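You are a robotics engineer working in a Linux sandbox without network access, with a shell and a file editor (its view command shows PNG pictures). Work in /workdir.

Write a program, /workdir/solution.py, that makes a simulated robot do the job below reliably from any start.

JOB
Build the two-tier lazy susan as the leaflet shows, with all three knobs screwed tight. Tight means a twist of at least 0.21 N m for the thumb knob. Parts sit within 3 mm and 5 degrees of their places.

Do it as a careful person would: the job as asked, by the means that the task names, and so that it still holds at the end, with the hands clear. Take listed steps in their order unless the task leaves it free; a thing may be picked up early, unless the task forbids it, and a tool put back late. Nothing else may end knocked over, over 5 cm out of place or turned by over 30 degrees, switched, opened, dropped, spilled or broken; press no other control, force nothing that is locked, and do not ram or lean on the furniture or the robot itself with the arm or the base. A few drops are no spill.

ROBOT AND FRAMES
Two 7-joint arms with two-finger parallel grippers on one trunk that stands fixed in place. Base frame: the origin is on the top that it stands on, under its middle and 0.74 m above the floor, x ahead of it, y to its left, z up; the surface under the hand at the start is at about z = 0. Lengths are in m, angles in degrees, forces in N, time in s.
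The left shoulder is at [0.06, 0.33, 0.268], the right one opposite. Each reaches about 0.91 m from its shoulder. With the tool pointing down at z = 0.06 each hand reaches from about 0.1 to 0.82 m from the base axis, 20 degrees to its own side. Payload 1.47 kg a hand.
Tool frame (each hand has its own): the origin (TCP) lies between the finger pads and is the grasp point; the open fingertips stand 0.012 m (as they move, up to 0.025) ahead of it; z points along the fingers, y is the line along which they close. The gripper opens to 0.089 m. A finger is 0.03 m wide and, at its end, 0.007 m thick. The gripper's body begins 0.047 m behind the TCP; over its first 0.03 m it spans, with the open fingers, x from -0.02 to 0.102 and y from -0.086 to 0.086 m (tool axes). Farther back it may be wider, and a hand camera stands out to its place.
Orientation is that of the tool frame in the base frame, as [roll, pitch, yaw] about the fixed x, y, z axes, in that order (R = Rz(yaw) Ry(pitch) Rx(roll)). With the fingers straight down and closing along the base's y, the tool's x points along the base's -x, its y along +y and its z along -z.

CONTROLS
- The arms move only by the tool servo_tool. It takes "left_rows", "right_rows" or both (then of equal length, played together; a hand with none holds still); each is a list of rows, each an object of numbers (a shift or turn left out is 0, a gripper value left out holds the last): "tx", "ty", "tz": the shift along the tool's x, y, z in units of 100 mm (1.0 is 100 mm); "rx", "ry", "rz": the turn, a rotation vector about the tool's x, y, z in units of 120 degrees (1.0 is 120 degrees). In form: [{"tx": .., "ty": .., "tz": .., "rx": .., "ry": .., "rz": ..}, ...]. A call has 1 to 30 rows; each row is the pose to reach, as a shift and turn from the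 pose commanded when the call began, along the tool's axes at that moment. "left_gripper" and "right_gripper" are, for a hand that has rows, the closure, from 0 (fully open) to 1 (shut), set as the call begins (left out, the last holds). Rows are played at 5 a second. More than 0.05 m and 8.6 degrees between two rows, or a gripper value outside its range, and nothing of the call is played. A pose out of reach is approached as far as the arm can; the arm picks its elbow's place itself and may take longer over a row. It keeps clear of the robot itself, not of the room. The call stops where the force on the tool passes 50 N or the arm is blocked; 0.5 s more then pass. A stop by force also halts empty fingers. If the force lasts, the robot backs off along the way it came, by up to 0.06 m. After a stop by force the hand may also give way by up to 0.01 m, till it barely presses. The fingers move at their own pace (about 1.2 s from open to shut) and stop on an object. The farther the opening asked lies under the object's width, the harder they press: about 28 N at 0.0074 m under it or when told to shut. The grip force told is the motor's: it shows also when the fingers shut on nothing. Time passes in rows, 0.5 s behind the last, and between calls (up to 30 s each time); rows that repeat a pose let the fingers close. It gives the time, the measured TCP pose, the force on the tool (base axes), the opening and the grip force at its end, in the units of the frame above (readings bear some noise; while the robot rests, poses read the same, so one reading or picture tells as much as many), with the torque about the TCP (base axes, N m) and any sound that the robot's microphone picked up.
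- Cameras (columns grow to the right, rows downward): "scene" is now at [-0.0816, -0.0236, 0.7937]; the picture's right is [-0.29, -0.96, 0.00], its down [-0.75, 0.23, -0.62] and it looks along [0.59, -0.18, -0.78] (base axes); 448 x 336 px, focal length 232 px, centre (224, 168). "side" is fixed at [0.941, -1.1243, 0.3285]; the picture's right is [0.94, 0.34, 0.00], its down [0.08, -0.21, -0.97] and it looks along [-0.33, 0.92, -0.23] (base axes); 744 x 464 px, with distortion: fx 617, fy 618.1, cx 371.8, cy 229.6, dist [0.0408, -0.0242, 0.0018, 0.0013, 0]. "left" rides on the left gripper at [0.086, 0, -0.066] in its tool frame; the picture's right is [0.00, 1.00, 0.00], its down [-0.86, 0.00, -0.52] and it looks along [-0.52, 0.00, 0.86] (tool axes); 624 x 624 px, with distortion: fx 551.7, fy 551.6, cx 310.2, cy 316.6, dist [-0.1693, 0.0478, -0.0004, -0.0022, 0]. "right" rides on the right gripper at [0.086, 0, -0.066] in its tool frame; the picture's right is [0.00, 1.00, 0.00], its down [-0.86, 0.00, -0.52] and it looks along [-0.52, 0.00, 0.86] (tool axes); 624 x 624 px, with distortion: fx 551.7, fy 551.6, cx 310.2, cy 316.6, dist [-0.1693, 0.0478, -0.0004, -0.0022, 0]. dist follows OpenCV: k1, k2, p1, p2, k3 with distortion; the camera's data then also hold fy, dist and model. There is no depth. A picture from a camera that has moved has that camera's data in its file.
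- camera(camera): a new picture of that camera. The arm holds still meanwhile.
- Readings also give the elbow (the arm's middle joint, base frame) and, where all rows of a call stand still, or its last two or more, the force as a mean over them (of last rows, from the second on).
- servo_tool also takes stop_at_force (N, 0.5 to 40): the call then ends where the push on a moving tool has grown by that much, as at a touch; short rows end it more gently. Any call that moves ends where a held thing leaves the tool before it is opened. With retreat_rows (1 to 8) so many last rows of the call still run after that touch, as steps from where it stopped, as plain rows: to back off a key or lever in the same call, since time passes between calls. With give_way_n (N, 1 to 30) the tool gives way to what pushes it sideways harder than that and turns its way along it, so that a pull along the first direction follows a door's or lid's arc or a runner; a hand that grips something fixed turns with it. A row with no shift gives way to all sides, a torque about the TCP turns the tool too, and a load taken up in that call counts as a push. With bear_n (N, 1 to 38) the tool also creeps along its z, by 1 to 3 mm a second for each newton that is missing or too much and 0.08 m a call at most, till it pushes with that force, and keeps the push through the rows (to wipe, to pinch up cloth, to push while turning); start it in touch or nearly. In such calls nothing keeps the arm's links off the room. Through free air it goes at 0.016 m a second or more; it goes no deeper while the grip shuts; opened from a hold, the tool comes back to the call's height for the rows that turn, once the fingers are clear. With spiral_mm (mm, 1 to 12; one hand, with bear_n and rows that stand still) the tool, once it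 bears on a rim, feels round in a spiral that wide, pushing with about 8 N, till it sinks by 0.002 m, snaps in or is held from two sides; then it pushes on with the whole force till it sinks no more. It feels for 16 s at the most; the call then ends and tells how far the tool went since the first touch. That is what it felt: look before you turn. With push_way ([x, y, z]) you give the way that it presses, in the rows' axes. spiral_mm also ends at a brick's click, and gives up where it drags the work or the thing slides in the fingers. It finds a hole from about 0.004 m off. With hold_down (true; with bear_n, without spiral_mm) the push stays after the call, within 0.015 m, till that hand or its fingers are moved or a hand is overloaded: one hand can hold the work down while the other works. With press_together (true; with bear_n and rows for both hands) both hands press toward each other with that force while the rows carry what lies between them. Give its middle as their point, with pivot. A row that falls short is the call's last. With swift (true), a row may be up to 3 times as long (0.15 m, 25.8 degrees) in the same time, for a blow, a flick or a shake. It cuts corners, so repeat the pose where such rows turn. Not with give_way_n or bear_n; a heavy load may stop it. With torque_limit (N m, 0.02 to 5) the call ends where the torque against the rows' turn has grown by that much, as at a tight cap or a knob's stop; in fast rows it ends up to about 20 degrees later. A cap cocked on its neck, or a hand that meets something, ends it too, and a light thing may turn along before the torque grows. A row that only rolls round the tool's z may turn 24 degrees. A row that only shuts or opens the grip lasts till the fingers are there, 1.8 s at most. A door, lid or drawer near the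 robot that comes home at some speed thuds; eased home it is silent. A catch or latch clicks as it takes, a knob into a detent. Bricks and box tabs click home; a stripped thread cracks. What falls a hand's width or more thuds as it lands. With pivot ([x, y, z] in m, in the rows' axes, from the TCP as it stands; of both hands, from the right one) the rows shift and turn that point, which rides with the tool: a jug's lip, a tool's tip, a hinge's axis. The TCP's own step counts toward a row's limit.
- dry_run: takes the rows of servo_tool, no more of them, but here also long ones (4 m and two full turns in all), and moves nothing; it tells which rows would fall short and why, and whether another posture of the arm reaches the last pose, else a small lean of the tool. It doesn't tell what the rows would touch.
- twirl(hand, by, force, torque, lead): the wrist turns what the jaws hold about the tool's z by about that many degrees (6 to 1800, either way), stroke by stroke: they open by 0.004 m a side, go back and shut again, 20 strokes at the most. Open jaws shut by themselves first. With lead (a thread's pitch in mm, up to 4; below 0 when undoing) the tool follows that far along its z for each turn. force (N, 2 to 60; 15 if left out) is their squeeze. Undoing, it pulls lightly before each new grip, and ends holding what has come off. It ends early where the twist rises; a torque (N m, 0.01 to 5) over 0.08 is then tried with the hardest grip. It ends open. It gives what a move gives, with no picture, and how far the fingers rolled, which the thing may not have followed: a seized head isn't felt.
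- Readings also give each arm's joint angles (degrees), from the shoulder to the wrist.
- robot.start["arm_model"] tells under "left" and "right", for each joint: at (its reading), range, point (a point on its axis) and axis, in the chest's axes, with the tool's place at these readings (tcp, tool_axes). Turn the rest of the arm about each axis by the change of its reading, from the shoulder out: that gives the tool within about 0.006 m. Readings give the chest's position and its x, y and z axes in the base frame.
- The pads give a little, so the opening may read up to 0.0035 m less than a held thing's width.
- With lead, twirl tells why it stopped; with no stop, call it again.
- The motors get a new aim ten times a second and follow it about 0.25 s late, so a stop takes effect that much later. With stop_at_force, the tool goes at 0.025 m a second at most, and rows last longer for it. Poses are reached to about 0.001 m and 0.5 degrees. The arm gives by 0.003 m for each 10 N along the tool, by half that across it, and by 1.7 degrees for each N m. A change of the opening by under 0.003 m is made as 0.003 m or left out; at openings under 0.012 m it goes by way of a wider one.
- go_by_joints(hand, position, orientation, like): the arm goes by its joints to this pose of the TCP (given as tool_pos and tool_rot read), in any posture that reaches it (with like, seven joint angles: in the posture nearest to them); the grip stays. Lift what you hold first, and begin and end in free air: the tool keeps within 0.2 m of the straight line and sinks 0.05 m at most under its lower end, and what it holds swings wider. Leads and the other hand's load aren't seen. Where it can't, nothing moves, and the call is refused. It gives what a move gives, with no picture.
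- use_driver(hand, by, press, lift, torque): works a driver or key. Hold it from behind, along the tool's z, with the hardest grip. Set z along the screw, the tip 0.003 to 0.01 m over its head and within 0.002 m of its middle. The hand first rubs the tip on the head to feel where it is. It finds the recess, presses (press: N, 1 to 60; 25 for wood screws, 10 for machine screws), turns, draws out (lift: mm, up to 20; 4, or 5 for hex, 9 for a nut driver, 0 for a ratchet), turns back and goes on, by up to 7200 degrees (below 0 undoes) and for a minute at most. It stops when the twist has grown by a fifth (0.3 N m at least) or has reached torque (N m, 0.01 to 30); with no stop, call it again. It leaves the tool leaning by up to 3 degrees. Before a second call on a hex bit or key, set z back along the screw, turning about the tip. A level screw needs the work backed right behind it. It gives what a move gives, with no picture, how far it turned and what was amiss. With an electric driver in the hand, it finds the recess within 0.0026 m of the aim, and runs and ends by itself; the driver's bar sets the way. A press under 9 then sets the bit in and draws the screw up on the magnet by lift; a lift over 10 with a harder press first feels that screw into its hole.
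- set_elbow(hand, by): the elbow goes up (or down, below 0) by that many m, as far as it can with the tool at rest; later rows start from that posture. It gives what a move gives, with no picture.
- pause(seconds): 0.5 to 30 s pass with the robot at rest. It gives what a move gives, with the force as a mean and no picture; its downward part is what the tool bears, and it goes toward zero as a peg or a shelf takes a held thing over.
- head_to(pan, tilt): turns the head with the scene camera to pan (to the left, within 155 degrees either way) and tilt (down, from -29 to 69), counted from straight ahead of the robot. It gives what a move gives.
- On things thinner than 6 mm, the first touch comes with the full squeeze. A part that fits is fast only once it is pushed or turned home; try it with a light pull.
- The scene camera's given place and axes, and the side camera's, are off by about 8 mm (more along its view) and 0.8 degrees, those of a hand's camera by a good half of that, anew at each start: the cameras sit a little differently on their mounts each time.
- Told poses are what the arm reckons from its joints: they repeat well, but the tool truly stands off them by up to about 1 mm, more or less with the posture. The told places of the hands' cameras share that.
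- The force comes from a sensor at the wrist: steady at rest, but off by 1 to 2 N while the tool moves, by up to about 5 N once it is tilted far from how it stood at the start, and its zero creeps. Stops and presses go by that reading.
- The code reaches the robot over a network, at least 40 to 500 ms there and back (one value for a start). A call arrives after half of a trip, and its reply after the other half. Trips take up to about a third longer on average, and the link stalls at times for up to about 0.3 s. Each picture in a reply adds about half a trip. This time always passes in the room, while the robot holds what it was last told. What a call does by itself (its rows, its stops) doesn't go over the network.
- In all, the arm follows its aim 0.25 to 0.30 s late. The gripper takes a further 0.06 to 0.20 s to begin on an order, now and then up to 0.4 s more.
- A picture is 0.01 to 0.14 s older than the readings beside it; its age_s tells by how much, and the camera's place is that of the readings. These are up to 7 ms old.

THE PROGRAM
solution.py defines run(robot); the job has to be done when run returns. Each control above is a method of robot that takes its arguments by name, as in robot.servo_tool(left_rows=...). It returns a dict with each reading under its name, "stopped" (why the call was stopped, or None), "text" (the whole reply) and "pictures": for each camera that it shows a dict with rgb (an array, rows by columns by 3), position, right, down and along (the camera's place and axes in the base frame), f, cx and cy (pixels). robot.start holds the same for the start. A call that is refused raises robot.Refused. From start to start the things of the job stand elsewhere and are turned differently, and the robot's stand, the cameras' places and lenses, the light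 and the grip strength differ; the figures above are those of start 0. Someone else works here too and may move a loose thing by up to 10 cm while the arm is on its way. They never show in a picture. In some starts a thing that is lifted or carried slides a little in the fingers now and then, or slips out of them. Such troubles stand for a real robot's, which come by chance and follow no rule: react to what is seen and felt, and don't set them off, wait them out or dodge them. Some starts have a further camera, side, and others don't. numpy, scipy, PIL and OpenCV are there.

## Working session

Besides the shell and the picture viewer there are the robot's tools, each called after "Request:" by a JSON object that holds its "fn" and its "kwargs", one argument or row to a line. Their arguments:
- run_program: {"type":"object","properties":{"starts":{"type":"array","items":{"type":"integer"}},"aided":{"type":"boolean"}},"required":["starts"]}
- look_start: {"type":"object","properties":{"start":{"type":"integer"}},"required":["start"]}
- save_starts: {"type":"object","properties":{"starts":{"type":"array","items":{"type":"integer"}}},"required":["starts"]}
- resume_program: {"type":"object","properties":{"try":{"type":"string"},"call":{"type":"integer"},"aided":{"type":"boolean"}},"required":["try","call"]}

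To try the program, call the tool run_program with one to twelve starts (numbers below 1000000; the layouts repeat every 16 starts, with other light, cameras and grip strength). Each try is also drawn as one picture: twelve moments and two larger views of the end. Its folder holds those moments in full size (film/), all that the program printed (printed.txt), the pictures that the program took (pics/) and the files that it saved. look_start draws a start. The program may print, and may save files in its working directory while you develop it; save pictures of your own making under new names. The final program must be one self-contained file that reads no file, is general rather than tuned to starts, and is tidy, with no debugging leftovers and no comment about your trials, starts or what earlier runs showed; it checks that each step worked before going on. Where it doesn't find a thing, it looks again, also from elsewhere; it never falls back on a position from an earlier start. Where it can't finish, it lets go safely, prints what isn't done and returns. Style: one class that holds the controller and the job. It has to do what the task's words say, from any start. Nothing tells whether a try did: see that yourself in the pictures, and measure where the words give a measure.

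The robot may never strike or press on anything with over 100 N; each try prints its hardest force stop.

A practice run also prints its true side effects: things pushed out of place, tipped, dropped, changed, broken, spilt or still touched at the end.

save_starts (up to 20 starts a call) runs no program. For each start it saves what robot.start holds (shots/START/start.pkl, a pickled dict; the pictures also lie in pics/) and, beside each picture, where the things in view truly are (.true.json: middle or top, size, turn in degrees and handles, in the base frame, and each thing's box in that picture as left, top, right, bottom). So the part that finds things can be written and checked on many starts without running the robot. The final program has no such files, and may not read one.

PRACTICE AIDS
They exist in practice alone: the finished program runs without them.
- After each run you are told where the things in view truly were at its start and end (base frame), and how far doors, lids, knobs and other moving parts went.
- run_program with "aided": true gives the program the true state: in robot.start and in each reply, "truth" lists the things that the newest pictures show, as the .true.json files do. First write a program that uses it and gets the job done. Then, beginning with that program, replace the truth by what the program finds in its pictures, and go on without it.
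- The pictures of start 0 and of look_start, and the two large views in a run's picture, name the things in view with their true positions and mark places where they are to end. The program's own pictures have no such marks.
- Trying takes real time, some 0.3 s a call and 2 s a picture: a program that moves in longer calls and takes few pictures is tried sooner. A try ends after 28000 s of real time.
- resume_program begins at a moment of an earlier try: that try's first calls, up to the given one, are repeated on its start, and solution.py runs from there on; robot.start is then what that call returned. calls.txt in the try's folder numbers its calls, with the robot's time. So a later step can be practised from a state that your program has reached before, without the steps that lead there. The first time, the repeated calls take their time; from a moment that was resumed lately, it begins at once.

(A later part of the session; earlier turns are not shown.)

```bash
cd /workdir && sed -n 1,420p p2.py
```

```text
def leaflet_points(pose):
    return apply(pose @ LEAFLET_LEAN, grid(0, span(0.22, 4 * MM), np.arange(0, 0.315, 4 * MM)))


def cloth_mask(view):
    yellow = cv2.morphologyEx(colour_mask(view, (36, 70), 0.57).astype(np.uint8), cv2.MORPH_OPEN, np.ones((15, 15)))
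    return cv2.morphologyEx(yellow, cv2.MORPH_CLOSE, np.ones((21, 21)))


def find_cloth(views):
    """Points over the yellow cloth, taken as a heap that rises steeply from its edge."""
    points = [np.empty((0, 3))]
    for view in views:
        cloth = cloth_mask(view)
        depth = cv2.distanceTransform(cloth | view.hidden, cv2.DIST_L2, 3)
        rows, columns = (4 * index for index in np.nonzero(cloth[::4, ::4]))
        if len(rows):
            heights = np.minimum(2 * MM * (depth[rows, columns] - 16), 0.1)
            points.append(np.c_[on_plane(view, np.c_[columns, rows], 0.01)[:, :2], heights])
    return np.vstack(points)


def looks_bare(views, points):
    """Whether the pictures show an even surface without any edge under and round these points."""
    patch = np.vstack(points[::25, None] * (1, 1, 0) + grid(span(0.012, 3 * MM), span(0.012, 3 * MM), 0.005))
    shares = []
    for view in views:
        at = nearest(view, project(view, patch))
        if not view.hidden[at].any():
            shares.append(np.mean(edge_maps(view)[(slice(None), *at)].max(0) > 190))
    return bool(shares) and np.median(shares) < 0.01


# ---------------------------------------------------------------- room to move

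SIDES = {"left": 1, "right": -1}
FULL_GAP = 0.0888
UPPER_ARM, FOREARM, FULL_REACH = 0.298, 0.351, 0.644
CELL = 2 * MM


@lru_cache(maxsize=32)
def hand_points(gap):
    """Points over the fingers, the gripper's body and plug, the camera and the wrist, in the tool frame."""
    body = [((-0.022, -0.086, -0.077), (0.03, 0.086, -0.047)), ((0.03, -0.05, -0.077), (0.102, 0.05, -0.047)),
            ((-0.065, -0.028, -0.125), (-0.035, 0.028, -0.08)), ((-0.04, -0.06, -0.115), (0.115, 0.06, -0.085)),
            ((-0.05, -0.05, -0.19), (0.05, 0.05, -0.115)), ((-0.1, -0.1, -0.29), (0.1, 0.1, -0.2))]
    boxes = [(box, 7 * MM) for box in finger_boxes(gap)] + [(box, 0.012 - box[1][2] / 12) for box in body]
    return np.vstack([grid(*(np.linspace(a, b, 2 + int((b - a) / spacing)) for a, b in zip(*box)))
                      for box, spacing in boxes])


def cells(points):
    return (np.clip(points[..., 0] / CELL + 0.5, 0, 499).astype(int),
            np.clip(points[..., 1] / CELL + 500.5, 0, 999).astype(int))


def height_map(points, margin):
    """The height of the highest point within margin of each cell of the table."""
    heights = np.full((500, 1000), -0.01, np.float32)
    np.maximum.at(heights, cells(points), points[:, 2].astype(np.float32))
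    return cv2.dilate(heights, round_kernel(2 * round(margin / CELL) + 1))


def headroom(heights, tools, points, floor=0.0):
    """How far points that ride on the tool stay above a height map and a floor."""
    points = apply(tools, points)
    return (points[..., 2] - np.maximum(heights[cells(points)], floor)).min(-1)


def shoulder(hand):
    return np.array([0.06, 0.33 * SIDES[hand], 0.268])


def bearing(hand, pose):
    x, y, _ = pose[:3, 3] - shoulder(hand)
    return np.degrees(np.arctan2(y, x))


def wrist_offset(hand, tool):
    """Where the wrist stands from the shoulder at this tool pose."""
    x, y, z = (tool[:3, 3] - shoulder(hand)) @ tool[:3, :3]
    share = 1 - 0.076 / np.hypot(x, y)
    return tool[:3, :3] @ (share * x, share * y, z - 0.247)


def spare_reach(hand, tool):
    """How much farther the arm could stretch at this tool pose."""
    return FULL_REACH - norm(wrist_offset(hand, tool))


def arm_shape(hand, tool, swivel):
    """Heading of the shoulder joint and frame of the upper arm, with the elbow swung inward by swivel."""
    x, y, z = wrist = wrist_offset(hand, tool)
    reach = np.clip(norm(wrist), 0.1, FULL_REACH)
    bend = np.arccos((UPPER_ARM ** 2 + reach ** 2 - FOREARM ** 2) / (2 * UPPER_ARM * reach)) + 10.2 * DEG
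    raised = turn("yxy", (-bend / DEG, SIDES[hand] * swivel, -np.arctan2(z, np.hypot(x, y)) / DEG))
    ahead = np.arctan2(y, x) / DEG
    heading = ahead + np.arctan2(raised[1, 0], max(raised[0, 0], 0.05)) / DEG
    return heading, shift(*shoulder(hand)) @ turn("z", ahead) @ raised


def arm_room(hand, tool, swivel, leaflet):
    """How far the arm stays from the leaflet's top edge. The upper arm's housing bulges inward."""
    heading, upper = arm_shape(hand, tool, swivel)
    shaft = apply(upper, grid(np.arange(12) * 0.025, 0, 0))
    housing = shaft[:7] - SIDES[hand] * np.outer([0.075] * 5 + [0.06, 0.04], turn("z", heading)[:3, 1])
    forearm = np.linspace(apply(upper, [(0.293, 0, -0.0525)])[0], shoulder(hand) + wrist_offset(hand, tool), 12)
    radii = np.r_[0.05, 0.054, 0.058, [0.062] * 16, [0.08] * 12]
    edge = apply(leaflet @ LEAFLET_LEAN, grid(0, span(0.21, 0.015), 0.303))
    return (norm(edge[:, None] - np.vstack([housing, shaft, forearm]), axis=2) - radii).min()


def recline(hand, tool):
    """How many degrees the upper arm leans back, which takes the elbow where no camera has looked."""
    _, upper = arm_shape(hand, tool, 0)
    return -np.arcsin(upper[0, 0]) / DEG


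def reaching(hand, ahead, radius, height):
    """The tool pose that points down at this bearing and distance from the shoulder."""
    return shift(*shoulder(hand)[:2], height) @ turn("z", ahead) @ shift(radius) @ pointing_down(0)


def best_swivel(hand, leaflet):
    """The least swing of the elbow that keeps the shoulder off the leaflet over the arm's half of the table."""
    tools = [reaching(hand, ahead, 0.53, 0.04) for ahead in range(-30, 40, 15)]
    return max((0, 12, 20), key=lambda swivel: min(0.008, *(arm_room(hand, tool, swivel, leaflet) for tool in tools)))


def drawn_back(hand, tool, distance):
    return shift(*(turn("z", bearing(hand, tool)) @ shift(-distance))[:3, 3]) @ tool


def within_reach(hand, tool, spare=0.0):
    """The tool pose, drawn toward the shoulder as far as the arm needs."""
    for _ in range(3):
        tool = drawn_back(hand, tool, 1.1 * max(spare - spare_reach(hand, tool), 0))
    return tool


def pointing_down(heading, pitch=0):
    return turn("xz", (180, heading)) @ turn("y", pitch)


def coordinates(hand, tool):
    """Position, lean and heading of the tool; the heading is unwrapped to suit the wrist's range."""
    axis = np.cross((0, 0, -1), tool[:3, 2])
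    lean = axis * np.arctan2(norm(axis), -tool[2, 2]) / (norm(axis) + 1e-12)
    ahead = bearing(hand, tool)
    heading = ahead + wrap(yaw_of(twist([0, 0, 0, *-lean]) @ tool) - ahead)
    return np.r_[tool[:3, 3], lean[:2], heading * DEG]


def tool_at(place):
    return twist([*place[:5], 0]) @ pointing_down(place[5] / DEG)


def eased(way, stride):
    """Tool poses along a way of coordinates that start and end gently."""
    steps = np.diff(way, axis=0)
    lengths = np.maximum(norm(steps[:, :3], axis=1) / stride, norm(steps[:, 3:], axis=1) / (6 * DEG))
    marks = np.r_[0, np.cumsum(lengths + 1e-9)]
    count = int(marks[-1]) + 3
    progress = np.cumsum(np.minimum(np.minimum(np.arange(count) + 1, count - np.arange(count)), 3))
    places = [np.interp(progress / progress[-1] * marks[-1], marks, column) for column in np.transpose(way)]
    return [tool_at(place) for place in np.transpose(places)]


def row(step):
    values = np.r_[step[:3, 3] * 10, Rotation.from_matrix(step[:3, :3]).as_rotvec() / (120 * DEG)]
    return dict(zip(("tx", "ty", "tz", "rx", "ry", "rz"), map(float, values)))


Grasp = namedtuple("Grasp", "tool width cost seats")
Plan = namedtuple("Plan", "cost hand kind pose grasp width target")


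def grasp(tip, width, pitch=0, roll=0, spin=0, cost=0, seats=True):
    """A grip with the fingertips at tip (mm, in the part's frame); seats if it will do for fitting the part."""
    fingers = turn("z", spin) @ shift(*np.multiply(tip, MM)) @ pointing_down(0, pitch) @ turn("z", roll)
    return Grasp(fingers @ shift(z=-fingertip(width * MM)), width * MM, cost, seats)


GRASPS = {
    "ring": [grasp((0, 46 * side, 2.5), 18, pitch) for side in (1, -1) for pitch in (0, -10)],
    "lower tier": [grasp((0, 0, 5.5), 24)] + [grasp((0, 93.5 * side, 7), 3, cost=8) for side in (1, -1)],
    "post": [grasp((0, 0, 71), 12, pitch) for pitch in (0, -10, 10, 20)]
            + [grasp((6.8, 0, z), 12, -38, seats=False) for z in (62, 78)]
            + [grasp((-3, 0, z), 12, -90, roll, cost=abs(z - 50) / 30, seats=False)
               for z in (8, 29, 50, 71, 92) for roll in (0, 180)],
    "upper tier": [grasp((0, 93.5 * side, 5.5), 3, spin=60 + side * (11 + off), cost=7 * (abs(off) > 4))
                   for side in (1, -1) for off in (-54, -36, -18, -4, 0, 4, 30, 48)],
    "knob": [grasp((0, 0, 9), 28), grasp((0, 0, 13), 28, 15), grasp((0, 0, 13), 28, -15)]
            + [grasp((0, 0, 17), 28, cost=1, seats=False), grasp((3, 0, 13.5), 28, -38, seats=False)]
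            + [grasp(tip, 28, pitch, roll, seats=False) for roll in (0, 180)
               for tip, pitch in (((-4, 0, 20), -60), ((-7, 0, 22), -85), ((-4, 0, 24), -110))]
            + [grasp((-4, 0, 15), 30, -90, roll, cost=2, seats=False) for roll in (90, -90)]
            + [grasp((0, 0, 7.5), 16, 142, seats=False), grasp((0, 0, 13), 16, 180, seats=False)],
}
DISCS = ("base", "ring", "lower tier", "upper tier")
SYMMETRY = {"ring": 15, "lower tier": 15, "post": 90, "upper tier": 120, "knob": 15}
SUPPORT = {"ring": "base", "lower tier": "base", "post": "lower tier", "upper tier": "lower tier", "knob": "upper tier"}
ENTRY = {"ring": 0.006, "lower tier": 0.019, "post": 0.018, "upper tier": 0.014, "knob": 0.004}
CAUGHT = {"ring": 0.004, "lower tier": 0.008, "post": 0.008, "upper tier": 0.006, "knob": 0.0015}
KEEP_CLEAR = {"ring": {"ring": 0.06}, "lower tier": {"lower tier": 0.1, "knob": 0.15},
              "upper tier": {"upper tier": 0.1}}
SLACK = {"post": 0.016, "upper tier": 0.016}
HOVER = {"ring": 0.024, "lower tier": 0.037, "post": 0.052, "upper tier": 0.048, "knob": 0.038}
NUDGES = [(0, 0, 0), (1.2, 0, 0), (0, 1.2, 0), (0, 0, 1.4), (2.7, 0, 0), (0, 0, 2.8), (4.4, 0, 0)]
BOARD_HEIGHT = 0.009
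RIM_SAG = 1.8
THREAD_TRAVEL = 0.006
RELEASE_HEIGHT = {"ring": 0.003, "knob": THREAD_TRAVEL}
TIGHT, TIGHT_AIM = 0.225, 0.28
WORK_AREA = (0.56, 0.0, 0.28, 0.8)


def resting(kind, pose):
    """The pose, raised or lowered till the part would rest on one of the boards."""
    return shift(z=BOARD_HEIGHT - apply(pose, CLOUDS[kind])[:, 2].min()) @ pose


def refit(views, kind, pose, play=0.006, extras=(), guests=(), least=0.37):
    """Pose of a part that is expected within play of pose, or None if it isn't there."""
    model = [*MODELS[kind], *extras]
    if kind in DISCS:
        found, quality, _ = fit_disc(views, model, pose, play, guests)
        return found if quality > 0.42 else None
    near = span(min(play, 0.006), MM)
    found = search(views, model, pose, (near, near, span(play, 1.5 * MM), 0, 0, 0))
    lean = 0.2 if abs(pose[2, 2]) > 0.999 else 4
    found, _ = fit(views, model, found, (3, 3, 3, lean, lean, 8 * (kind == "post")), found @ middle_of(kind), reach=6)
    return found if edge_score(views, POST_END if kind == "post" else model, found) > least else None


def post_slide(view, pose):
    """How far a held post has slid from pose: its top face mirrors the black gripper, its sides don't."""
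    heights = np.arange(0.07, 0.104, MM / 4)
    face = apply(pose, grid(0, 0, heights)) + grid(0.006, span(2 * MM, MM), 0)[:, None]
    at = nearest(view, project(view, face))
    light = view.rgb[at].mean((0, 2))
    steps = np.flatnonzero((light[5:] < 0.65 * light[:-5]) & (view.hidden[at][2, 5:] == 0))
    return 0.0995 - heights[steps[0]] if len(steps) else 0.0


def held_post(views, hold, pads):
    slide = post_slide(views[-1], hold)
    if slide < 0.004:
        return hold
    views = [view for view in views if abs(post_slide(view, hold) - slide) < 0.002]
    leans = (0, 0, 0, span(1.5 * DEG, DEG / 4), span(6 * DEG, DEG / 4), 0)
    return search(views, MODELS["post"], hold @ shift(z=-slide), leans, pads)


def held_knob(views, hold, pads):
    slides = (span(9 * MM, MM), span(MM / 2, MM / 2), np.arange(28) * MM / 2, 0, 0, 0)
    start = search(views, MODELS["knob"], hold, slides, pads)
    slid, _ = fit(views, MODELS["knob"], start, (3, 0.5, 3, 0, 0, 0), pads, reach=3)
    return slid if norm(slid - hold) > 1.7 * MM else hold


def held_upper_tier(views, hold, pads):
    """Hanging by its rim, the tier may sink, sag, swing and spin; only its holes show the spin."""
    plain = round_solids(MODELS["upper tier"])
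    holes = MODELS["upper tier"][len(plain):]

    def merit(poses):
        return 2 * edge_scores(views, plain, poses) + sum(edge_scores(views, [hole], poses) for hole in holes)

    sunk = pads @ twist(grid(0, 0, np.arange(9) * MM, span(6 * DEG, DEG), span(2 * DEG, DEG), 0)) @ inv(pads) @ hold
    spun = np.vstack(sunk[:, None] @ twist(grid(0, 0, 0, 0, 0, span(6 * DEG, DEG / 2))))
    kept, slid = (fit(views, plain + 4 * holes, start, (0.5, 0.7, 0.7, 2, 0.5, 1), pads, reach=5)[0]
                  for start in (hold, spun[merit(spun).argmax()]))
    return slid if merit(slid[None]) > merit(kept[None]) + 0.35 else kept


def held_pose(views, kind, hold):
    """Where the carried part sits in the tool frame, given where it sat when it was gripped."""
    views = [SimpleNamespace(**{**vars(view), "pose": inv(view.tool) @ view.pose}) for view in views]
    model, pads, newest = MODELS[kind], shift(z=fingertip(views[0].gap) - 0.005), views[-1:]
    if kind == "post":
        return held_post(views, hold, pads)
    if kind == "knob":
        return held_knob(newest, hold, pads)
    if kind == "upper tier":
        return held_upper_tier(newest, hold, pads)
    slides = (span(6 * MM, 1.5 * MM), span(MM, MM), np.arange(8) * MM, span(8 * DEG, DEG), span(8 * DEG, 2 * DEG), 0)
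    kept, slid = (fit(newest, model, start, (0.5, 0.7, 0.7, 2, 1, 1), pads, reach=6)
                  for start in (hold, search(newest, model, hold, slides, pads)))
    return slid[0] if slid[1] > kept[1] + 0.15 else kept[0]


# ---------------------------------------------------------------- the robot and its job

class LazySusanBuilder:
    """Works with one arm at a time. A step that fails raises RuntimeError and is tried again."""

    def __init__(self, robot):
        self.robot = robot
        self.reading, self.tools = {}, {}
        self.note(robot.start)
        self.hand = "left"
        self.mounts = {hand: told_mount(robot.start["pictures"][hand], self.tools[hand]) for hand in SIDES}
        self.corrections = {hand: np.eye(4) for hand in SIDES}
        self.load = None
        self.axis = None
        self.inspector = None
        self.built = {kind: [] for kind in SEATS}
        self.loose = {kind: [] for kind in GRASPS}
        self.leaflet = None
        self.swivels = dict.fromkeys(SIDES, 12)
        self.clutter = np.empty((0, 3))
        self.table = None
        self.homes = {}
        self.surveys = 0
        self.overview = []

    # ------------------------------------------------------------ moving

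    def note(self, reply):
        self.reading = reply
        for hand in SIDES:
            rotation = Rotation.from_euler("xyz", reply[hand + "_tool_rot"], degrees=True)
            self.tools[hand] = frame(reply[hand + "_tool_pos"], rotation)

    @property
    def tool(self):
        return self.tools[self.hand]

    @property
    def gap(self):
        return self.reading[self.hand + "_finger_gap"]

    def follow(self, poses, **options):
        """Plays the tool poses as rows; returns whether they all were played."""
        start = self.tool
        for first in range(0, len(poses), 30):
            some = poses[first:first + 30]
            rows = {self.hand + "_rows": [row(inv(start) @ pose) for pose in some]}
            self.note(self.robot.servo_tool(**rows, **options))
            if self.reading["stopped"]:
                return False
            start = some[-1]
        return True

    def glide(self, way, stride, **options):
        poses = [within_reach(self.hand, pose) for pose in eased(way, stride)]
        if not self.follow(poses + poses[-1:], **options):
            reason = self.reading["stopped"]
            if "blocked" in reason:
                reached = np.argmin([norm(pose - self.tool) for pose in poses])
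                self.follow(poses[reached::-1][:4])
            raise RuntimeError(f"a move was cut short: {reason}")
        slack = 0.005 + 0.012 * norm((way[-1] - way[0])[:3])
        if norm((self.tool - poses[-1])[:3, 3]) > slack or angle_between(self.tool, poses[-1]) > 3:
            raise RuntimeError("the arm fell short of its aim")

    def move(self, goal):
        """A short straight move close to things, which ends if the tool meets one."""
        self.glide([coordinates(self.hand, pose) for pose in (self.tool, goal)], 0.005, stop_at_force=12)

    def obstacles(self, but=None, assembly=True):
        things = [(kind, pose) for kind, poses in self.loose.items() for pose in poses if pose is not but]
        things += [(kind, self.axis @ seat) for kind, seats in self.built.items() for seat in seats if assembly]
        return np.vstack([self.clutter] + [apply(pose, CLOUDS[kind]) for kind, pose in things])

    def clearance(self, tools):
        """How far the hand and its load stay above everything known, at these tool poses."""
        points = hand_points(round(self.gap, 3))
        if self.load:
            slid = shift(z=SLACK.get(self.load.kind, 0)) @ self.load.hold
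            points = np.vstack([points, apply(slid, CLOUDS[self.load.kind])])
        return headroom(height_map(self.obstacles(), 0.014), np.array(tools), points, 0.03)

    def travel(self, goal):
        """Goes to goal on an arc over whatever is in the way; a load is kept back from the table's far edge."""
        start, end = (coordinates(self.hand, pose) for pose in (self.tool, goal))
        length = norm(end[:2] - start[:2]) + 0.1 * norm(end[3:] - start[3:])
        marks = np.linspace(0, length, 2 + int(length / 0.006))
        way = np.linspace(start, end, len(marks))
        if self.load:
            ramps = np.maximum(start[0] - 2.5 * marks, end[0] - (length - marks))
            way[:, 0] = np.minimum(way[:, 0], np.maximum(ramps, self.table.max_bound[0] - 0.11))
        needed = way[:, 2] + 0.014 - self.clearance([tool_at(place) for place in way])
        way[:, 2] = np.maximum(way[:, 2], (needed - np.abs(marks[:, None] - marks)).max(1))
        self.glide([start, *way, end], 0.022 if self.load else 0.04)

    def descend(self, depth, stride=MM, force=3.5):
        """Lowers the tool by depth or till it touches something; returns whether it touched."""
        drops = np.linspace(0, depth, 2 + int(depth / stride))[1:]
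        return not self.follow([shift(z=-drop) @ self.tool for drop in drops], stop_at_force=force)

    def grip(self, gap):
        self.follow([self.tool], **{self.hand + "_gripper": float(np.clip(1 - gap / FULL_GAP, 0, 1))})

    def room(self, hand, tool):
        return np.inf if self.leaflet is None else arm_room(hand, tool, self.swivels[hand], self.leaflet)

    def shoulder_angle(self, tool):
        return -SIDES[self.hand] * arm_shape(self.hand, tool, self.swivels[self.hand])[0]

    def set_posture(self, ahead, height):
        """Takes the arm by its joints to the working posture: elbow up, camera on the far side."""
        tool = reaching(self.hand, ahead, 0.51, height)
        first = self.shoulder_angle(tool)
        like = np.array([first, 8, -SIDES[self.hand] * ahead - first, 95, 0, 79, 0])
        self.note(self.robot.go_by_joints(hand=self.hand, position=tool[:3, 3].tolist(),
                                          orientation=[180, 0, float(ahead)], like=like.tolist()))

    def raise_elbow(self):
        """Brings the arm from its first posture to the working one."""
        x, y, z = self.tool[:3, 3]
        way = np.vstack([np.linspace((0, 0, 0), (0, 0, 0.38 - z), 6)[1:],
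                         np.linspace((0, 0, 0.38 - z), (0.5 - x, 0.33 * SIDES[self.hand] - y, 0.38 - z), 16)[1:]])
        self.follow([shift(*step) @ self.tool for step in way])
        self.set_posture(0, 0.36)
```

```bash
cd /workdir && sed -n 420,800p p2.py
```

```text
    def face(self, spot):
        """Swings the raised hand round toward spot and restores the working posture."""
        ahead = bearing(self.hand, spot)
        self.travel(reaching(self.hand, ahead, 0.51, 0.32))
        with suppress(self.robot.Refused):
            self.set_posture(ahead, 0.32)

    def park(self):
        self.face(shift(0.54, 0.5 * SIDES[self.hand]))

    def use(self, hand):
        """Makes this the working hand, with the other one parked."""
        if hand != self.hand:
            self.park()
        self.hand = hand
        if abs(self.reading[hand + "_joint angles"][0] - self.shoulder_angle(self.tool)) > 25:
            self.face(self.tool)

    # ------------------------------------------------------------ looking

    def look(self):
        picture = self.robot.camera(camera=self.hand)["pictures"][self.hand]
        view = make_view(picture, self.gap, self.mounts[self.hand], self.corrections[self.hand])
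        self.tools[self.hand] = view.tool
        return view

    def look_from(self, tool):
        """A view from this tool pose, or from as near to it as reach and obstacles allow."""
        for _ in range(2):
            tool = within_reach(self.hand, tool, 0.012)
            tool = max((drawn_back(self.hand, tool, distance) for distance in np.arange(9) * 0.008),
                       key=lambda option: min(self.room(self.hand, option), 0.01))
            tool = shift(z=max(0.022 - self.clearance(tool), 0)) @ tool
        self.travel(tool)
        return self.look()

    def look_at(self, spot, distance, heading, pitch=12):
        """A view of a spot; close to the shoulder the hand leans outward, so that the arm needn't fold up."""
        for lean in range(0, 30, 4):
            attitude = turn("yz", (lean, bearing(self.hand, spot))) @ pointing_down(heading, pitch)
            tool = shift(*(spot - attitude @ CAMERA_MOUNT @ shift(z=distance))[:3, 3]) @ attitude
            if recline(self.hand, tool) < 30:
                break
        return self.look_from(tool)

    def scan(self):
        """Views from high up along this arm's half of the table, from other places at each survey."""
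        x, pitch, offset = [(0.54, 24, 0), (0.6, 12, 0.05), (0.5, 26, 0.025)][self.surveys % 3]
        self.grip(FULL_GAP)
        return [self.look_from(shift(x, y * SIDES[self.hand], 0.34) @ pointing_down(0, pitch))
                for y in np.linspace(0.06, 0.6, 5) + offset]

    def calibrate(self, kind, pose):
        """Finds how the camera sits on this hand from views of a part from several sides."""
        sights = []
        for heading, pitch, distance in ((-85, 8, 0.3), (0, 22, 0.33), (85, 8, 0.3), (0, -5, 0.33)):
            view = self.look_at(pose, distance, heading, pitch)
            own = refit([view], kind, pose, play=0.02)
            if own is None:
                raise RuntimeError(f"the {kind} isn't where it was")
            points, uv, normals = model_edges(view, MODELS[kind], inv(view.pose) @ own)
            shown = view.hidden[nearest(view, uv)] == 0
            sights.append((view, points[shown], uv[shown], normals[shown]))

        def misfit(x):
            errors = [((pixels(view, apply(inv(view.told @ twist(x[:6])) @ pose @ twist(x[6:]), points)) - uv)
                       * normals).sum(1) for view, points, uv, normals in sights]
            return np.concatenate([*errors, x * np.repeat((200, 150, 10, 10), 3)])

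        best = least_squares(misfit, np.zeros(12), x_scale=MM)
        if np.std(best.fun) > 0.8:
            raise RuntimeError(f"the views of the {kind} disagree")
        self.corrections[self.hand] = twist(best.x[:6])

    def find_surroundings(self):
        views = []
        for hand, side in SIDES.items():
            self.use(hand)
            for y in (0.06, 0.4):
                spot = shift(0.5, (y + 0.05 * (self.surveys % 3)) * side, 0.36)
                views.append(self.look_from(spot @ pointing_down(0, -3)))
        self.leaflet = find_leaflet(views)
        if self.leaflet is None:
            raise RuntimeError("the leaflet wasn't seen")
        self.clutter = np.vstack([leaflet_points(self.leaflet), find_cloth(views)])
        self.swivels = {hand: best_swivel(hand, self.leaflet) for hand in SIDES}

    def get_ready(self):
        """Finds the obstacles, calibrates both cameras and takes stock of the parts."""
        if self.leaflet is None:
            self.find_surroundings()
        overview = []
        for hand in sorted(SIDES, key=lambda hand: hand != self.hand):
            self.use(hand)
            views = self.scan()
            self.mask_clutter(views)
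            half = (0.56, 0.3 * SIDES[hand], 0.28, 0.45)
            discs = self.find_discs(views, ("lower tier", "upper tier", "base"), half)
            if not discs:
                raise RuntimeError(f"the {hand} camera saw no part")
            gauge = min(discs, key=lambda kind: apart(discs[kind], shift(0.5, half[1])) + (kind == "base"))
            self.calibrate(gauge, discs[gauge])
            for view in views:
                correct_view(view, self.corrections[hand])
            overview += views
        self.take_stock(overview)
        self.homes = {kind: levelled(pose) for kind in DISCS[1:] for pose in self.loose[kind]}
        ground = [shift(-0.09, y) @ home for home in self.homes.values() for y in (-0.09, 0.09)]
        self.table = Delaunay([pose[:2, 3] for pose in sum(self.loose.values(), [self.axis, *ground])])
        holders = [apply(pose, cloud([solid(12, 0, 12, sides=4)], 4 * MM)) for pose in self.loose["post"]]
        self.clutter = np.vstack([self.clutter, find_cloth(overview), *holders])

    def mask_clutter(self, views):
        for view in views:
            view.hidden |= cloth_mask(view)
            points = leaflet_points(self.leaflet)[::7]
            ahead = apply(inv(view.pose), points)
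            points = points[norm(ahead[:, :2], axis=1) < 1.1 * ahead[:, 2]]
            if len(points):
                paint(view.hidden, view, points)

    @staticmethod
    def find_discs(views, kinds, region):
        found = {}
        for kind in kinds:
            pose = find_disc([without(view, found.items()) for view in views], MODELS[kind], region)
            if pose is not None:
                found[kind] = pose
        return found

    def lacking(self, kind):
        return len(SEATS[kind]) - len(self.built[kind])

    def take_stock(self, views):
        """Finds what is built so far and all the parts that are still loose."""
        self.mask_clutter(views)
        self.overview = views
        for view in views:
            edge_maps(view)
        kinds = [kind for kind in ("lower tier", "upper tier", "ring") if self.lacking(kind)]
        carousel = [("lower tier", self.axis @ seat) for seat in self.built["lower tier"]]
        kinds += [] if carousel else ["base"]
        discs = self.find_discs([without(view, carousel) for view in views], kinds, WORK_AREA)
        if "base" in discs:
            self.axis, self.built["base"] = levelled(discs["base"]), SEATS["base"]
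        elif self.axis is None:
            raise RuntimeError("the base wasn't seen")
        for kind in DISCS[1:]:
            self.loose[kind] = [discs[kind]] if kind in discs else []
        if carousel:
            self.find_carousel(views)
        self.loose["knob"] = self.off_seats("knob", find_knobs(views, WORK_AREA))
        self.loose["post"] = self.find_loose_posts(views) if self.lacking("post") else []

    def find_loose_posts(self, views):
        """As many posts as are lacking, clear ones before faint ones."""
        standing, posts = list(standing_posts(views, WORK_AREA)), []
        for candidates, least in ((standing, 0.44), (fallen_posts(views, WORK_AREA), 0.53),
                                  (standing, 0.36), (fallen_posts(views, WORK_AREA), 0.46)):
            if len(posts) < self.lacking("post"):
                posts += [pose for pose in self.off_seats("post", find_posts(views, candidates, least))
                          if all(apart(pose, other) > 0.01 for other in posts)]
        return posts[:self.lacking("post")]

    def find_carousel(self, views):
        """Follows a shift of the assembly, unless it is hidden under an upper tier that lies askew on the posts."""
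        deck = self.top_deck()
        region = (*self.axis[:2, 3], 0.1, 0.1)
        if deck == "lower tier" and not self.loose["upper tier"]:
            perched = find_disc(views, MODELS["upper tier"], region, 0.136)
            if perched is not None:
                self.loose["upper tier"] = [perched]
                return
        pose = find_disc(views, round_solids(MODELS[deck]), region, SEATS[deck][0][2, 3])
        if pose is not None:
            self.axis = shift(*(pose - self.axis)[:2, 3]) @ self.axis

    def top_deck(self):
        return "upper tier" if self.built["upper tier"] else "lower tier"

    def survey(self):
        views = []
        for hand in sorted(SIDES, key=lambda hand: hand != self.hand):
            self.use(hand)
            views += self.scan()
        self.take_stock(views)

    def rise(self, kind, pose):
        """How far a part stands above the height of its seat."""
        return (pose - self.axis @ SEATS[kind][0])[2, 3]

    def off_seats(self, kind, poses):
        """Those of the poses that are nowhere near a seat, however the carousel is turned."""
        return [pose for pose in poses if abs(apart(pose, self.axis) - SEATS[kind][0][0, 3]) > 0.01
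                or abs(self.rise(kind, pose)) > 0.025 or tilt_of(pose) > 20]

    def is_seated(self, kind, pose):
        return tilt_of(pose) < 3 and self.rise(kind, pose) < 0.0035 + THREAD_TRAVEL * (kind == "knob")

    def inspect(self, kind):
        """Measures the assembly from close by and notes which parts of this kind are in place."""
        support = SUPPORT[kind]
        self.grip(FULL_GAP)
        spot = self.axis @ shift(z=SEATS[support][0][2, 3] + 0.04 * (support == "lower tier"))
        swing = 45 + 10 * (self.surveys % 3)
        views = [self.look_at(spot, 0.25, heading, 15) for heading in (swing, -swing)]
        self.loose[kind] = self.off_seats(kind, self.loose[kind])
        if kind.endswith("tier"):
            self.inspect_tier(views, kind)
        else:
            self.inspect_seats(views, kind)
        self.inspector = self.hand

    def inspect_tier(self, views, kind):
        pose = refit(views, kind, self.axis @ SEATS[kind][0], 0.009, self.standing_on(kind))
        self.built[kind] = []
        if pose is None:
            self.measure_deck(views, SUPPORT[kind])
        elif self.is_seated(kind, pose):
            self.built[kind] = SEATS[kind]
            self.follow_deck(pose)
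        else:
            self.loose[kind] = [pose]

    def inspect_seats(self, views, kind):
        deck = SUPPORT[kind]
        vacant = [inv(self.axis @ SEATS[deck][0]) @ seat for seat in self.free_seats(kind)]
        self.measure_deck(views, deck, placed(MODELS[kind], vacant))
        self.built[kind] = []
        least, doubt = (0.38, 0.005) if kind == "knob" else (0.48, 0.0024)
        for seat in SEATS[kind]:
            pose = refit(views, kind, self.axis @ seat, 0.009, least=least)
            if pose is not None and self.is_seated(kind, pose) and apart(pose, self.axis @ seat) < doubt:
                self.built[kind].append(seat @ shift(z=self.rise(kind, pose) * (kind == "knob")))
            elif pose is not None:
                self.loose[kind].insert(0, pose)
        self.measure_deck(views, deck)

    def measure_deck(self, views, deck, guests=()):
        seat = self.axis @ SEATS[deck][0]
        pose = refit(views, deck, seat, 0.009, self.standing_on(deck), guests)
        if pose is None or tilt_of(pose) > 3:
            raise RuntimeError(f"the {deck} isn't where it was")
        self.follow_deck(pose)
        self.axis[2, 3] = np.clip(self.axis[2, 3] + pose[2, 3] - seat[2, 3], -0.002, 0.002)

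    def follow_deck(self, pose):
        self.axis = shift(*pose[:2, 3], self.axis[2, 3]) @ turn("z", yaw_of(pose))

    def standing_on(self, deck):
        """The solids of fitted posts and knobs that show above a part, in that part's frame."""
        shapes = [shape for kind in ("post", "knob")
                  for shape in placed(MODELS[kind], [inv(SEATS[deck][0]) @ seat for seat in self.built[kind]])]
        return [shape for shape in shapes if shape.z1 > 0.008]

    # ------------------------------------------------------------ planning

    def free_seats(self, kind, turned=0):
        return [self.axis @ turn("z", turned) @ seat @ shift(z=RELEASE_HEIGHT.get(kind, 0))
                for seat in SEATS[kind] if all(apart(seat, taken) > 0.02 for taken in self.built[kind])]

    def maps(self, but=None, assembly=True):
        return [height_map(self.obstacles(but, assembly), margin) for margin in (0.004, 0.014)]

    def strain(self, hand, tool, gap, maps, floor=0.0):
        """How awkward a tool pose is; infinite where the hand can't get there."""
        if -tool[2, 2] < np.cos(58 * DEG) or abs(tool[2, 1]) > 0.45:
            return np.inf
        lean = np.arccos(min(-tool[2, 2], 1))
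        spare = min(spare_reach(hand, shift(z=z) @ tool) for z in (0, 0.05)) - 0.03 * lean ** 2
        if spare < 0.001 or recline(hand, shift(z=0.06) @ tool) > 36:
            return np.inf
        ahead = bearing(hand, tool) * DEG
        roll = abs(coordinates(hand, tool)[5] - ahead)
        tight, roomy = (headroom(heights, tool, hand_points(gap), floor) for heights in maps)
        room = self.room(hand, tool) - 0.02 * lean ** 2
        if tight < -0.001 or room < 0 or roll + lean / 2 > 150 * DEG:
            return np.inf
        outward = max(tool[:2, 2] @ (np.cos(ahead), np.sin(ahead)) - 0.2, 0)
        posture = 0.3 * roll ** 2 + 4 * lean + 4 * outward + 8 * abs(tool[2, 1])
        sunk = max(BOARD_HEIGHT + 0.002 - apply(tool, hand_points(gap))[:, 2].min(), 0)
        cramped = (120 * max(0.025 - room, 0)) ** 2 + 2 * (roomy < -0.001) + 250 * sunk
        return posture + 60 * max(0.02 - spare, 0) + cramped

    def easiest(self, hand, kind, way, poses, maps):
        """The least strain of a grip on a part at any of these poses, and the equivalent pose that gives it."""
        spins = twist(grid(0, 0, 0, 0, 0, np.arange(0, 360, SYMMETRY[kind]) * DEG))
        floors = [apply(pose, CLOUDS[kind])[:, 2].min() for pose in poses]
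        options = [(self.strain(hand, spun @ way.tool, way.width + 0.016, maps, floor), spun)
                   for pose, floor in zip(poses, floors) for spun in pose @ spins]
        return min(options, key=lambda option: option[0], default=(np.inf, None))

    def takes(self, kind, pose, maps):
        """The ways in which a hand can take a part: (hand, grip, strain, equivalent pose)."""
        options = [(hand, way, *self.easiest(hand, kind, way, [pose], maps))
                   for hand, way in product(SIDES, GRASPS[kind])]
        return [option for option in options if option[2] < np.inf]

    def plan(self, kind, pose, takes, targets, maps):
        """The easiest way for one hand to bring a part to one of the targets, or None."""
        plans = []
        for hand, way, cost, source in takes:
            more, target = self.easiest(hand, kind, way, targets, maps)
            if more < np.inf:
                spin = inv(pose) @ source
                cost += more + way.cost + 0.5 * (hand != self.hand)
                plans.append(Plan(cost, hand, kind, pose, spin @ way.tool, way.width, target @ inv(spin)))
        return min(plans, key=lambda plan: plan.cost, default=None)

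    def bare_places(self, kind, attitudes, toward, but=None):
        """Poses in which a part could be put down, nearest first; farther off, fewer spots are kept."""
        spots = [shift(x, y) for x, y in grid(np.arange(0.36, 0.72, 0.03), span(0.66, 0.03))
                 if (self.table.find_simplex(grid((x - 0.01, x + 0.04), y)) >= 0).all()]
        spots = sorted((spot for spot in spots if apart(spot, self.axis) > 0.18), key=lambda spot: apart(spot, toward))

        def fitting(spot, heights):
            poses = [resting(kind, spot @ attitude @ inv(middle_of(kind))) for attitude in attitudes]
            return [pose for pose in poses if headroom(heights, pose, CLOUDS[kind]) > 0
                    and looks_bare(self.overview, apply(pose, CLOUDS[kind]))]

        for margin in (0.03, 0.014):
            heights = height_map(self.obstacles(but), margin)
            places = list(filter(None, (fitting(spot, heights) for spot in spots)))
            if len(places) > 5:
                break
        kept = (np.linspace(0, 1, 21) ** 2 * len(places)).astype(int)
        return [pose for number, poses in enumerate(places) if number in kept for pose in poses]

    def plan_aside(self, kind, pose, toward):
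        """A plan to stand a part on a bare spot, or else to lay it down, at best so that it can be stood up next."""
        maps = self.maps(but=pose)
        on_side = [turn("yz", (90, angle)) for angle in range(0, 360, 30) if kind not in DISCS]
        stands, lies = (self.bare_places(kind, attitudes, toward, pose) for attitudes in ([np.eye(4)], on_side))
        if kind in self.homes and headroom(maps[0], self.homes[kind], CLOUDS[kind]) > 0:
            stands.append(self.homes[kind])
        takes, rated = self.takes(kind, pose, maps), []
        for plan in filter(None, (self.plan(kind, pose, takes, [place], maps) for place in stands + lies)):
            cost = plan.cost + 25 * apart(plan.target, toward)
            if tilt_of(plan.target) > 20:
                if any(other < cost + 5 for other, _ in rated):
                    continue
                roomy, near = [maps[1]] * 2, sorted(stands, key=lambda place: apart(place, plan.target))[:5]
                sequel = self.plan(kind, plan.target, self.takes(kind, plan.target, roomy), near, roomy)
                cost += 5 + sequel.cost if sequel else 16 + 60 * abs(plan.target[1, 3])
            rated.append((cost, plan))
        return min(rated, key=lambda pair: pair[0], default=(0, None))[1]

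    # ------------------------------------------------------------ handling parts

    def pick(self, plan):
        """Looks at the part from two sides, grips it and lifts it clear."""
        kind, pose, opening = plan.kind, plan.pose, plan.width + 0.016
        self.use(plan.hand)
        if self.room(self.hand, pose @ plan.grasp) < 0.05:
            self.face(pose)
        top = apply(pose, CLOUDS[kind])[:, 2].max()
        lift = shift(z=top + 0.015 - apply(pose @ plan.grasp, hand_points(opening))[:, 2].min())
        roomy = headroom(self.maps()[1], lift @ pose @ plan.grasp, hand_points(0.06)) > 0.005
        self.grip(0.06 if roomy else opening)
        heading = coordinates(self.hand, pose @ plan.grasp)[5] / DEG - bearing(self.hand, pose)
        distance = 0.26 if kind.endswith("tier") else 0.2
        views = [self.look_at(pose @ middle_of(kind), distance, heading - np.copysign(60, heading), 5)]
        for _ in range(4):
            pose = refit(views, kind, pose)
            if pose is None or refit(views[-1:], kind, pose, play=MM) is None:
                raise RuntimeError(f"the {kind} isn't where it was")
            if len(views) > 1 and apart(pose @ plan.grasp, self.tool) < 0.003:
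                break
            self.travel(lift @ pose @ plan.grasp)
            views.append(self.look())
        self.move(lift @ pose @ plan.grasp)
        if apart(pose @ plan.grasp, self.tool) > 0.004:
            raise RuntimeError(f"the {kind} is out of reach")
        self.grip(opening)
        force = self.steady_force()
        if self.descend(lift[2, 3], 3 * MM, 5) and self.tool[2, 3] > (pose @ plan.grasp)[2, 3] + 0.0035:
            raise RuntimeError(f"the fingers met something above the {kind}")
        self.grip(0)
        if abs(self.gap - plan.width) > min(0.004, plan.width / 2):
            raise RuntimeError(f"the fingers didn't close on the {kind}")
```

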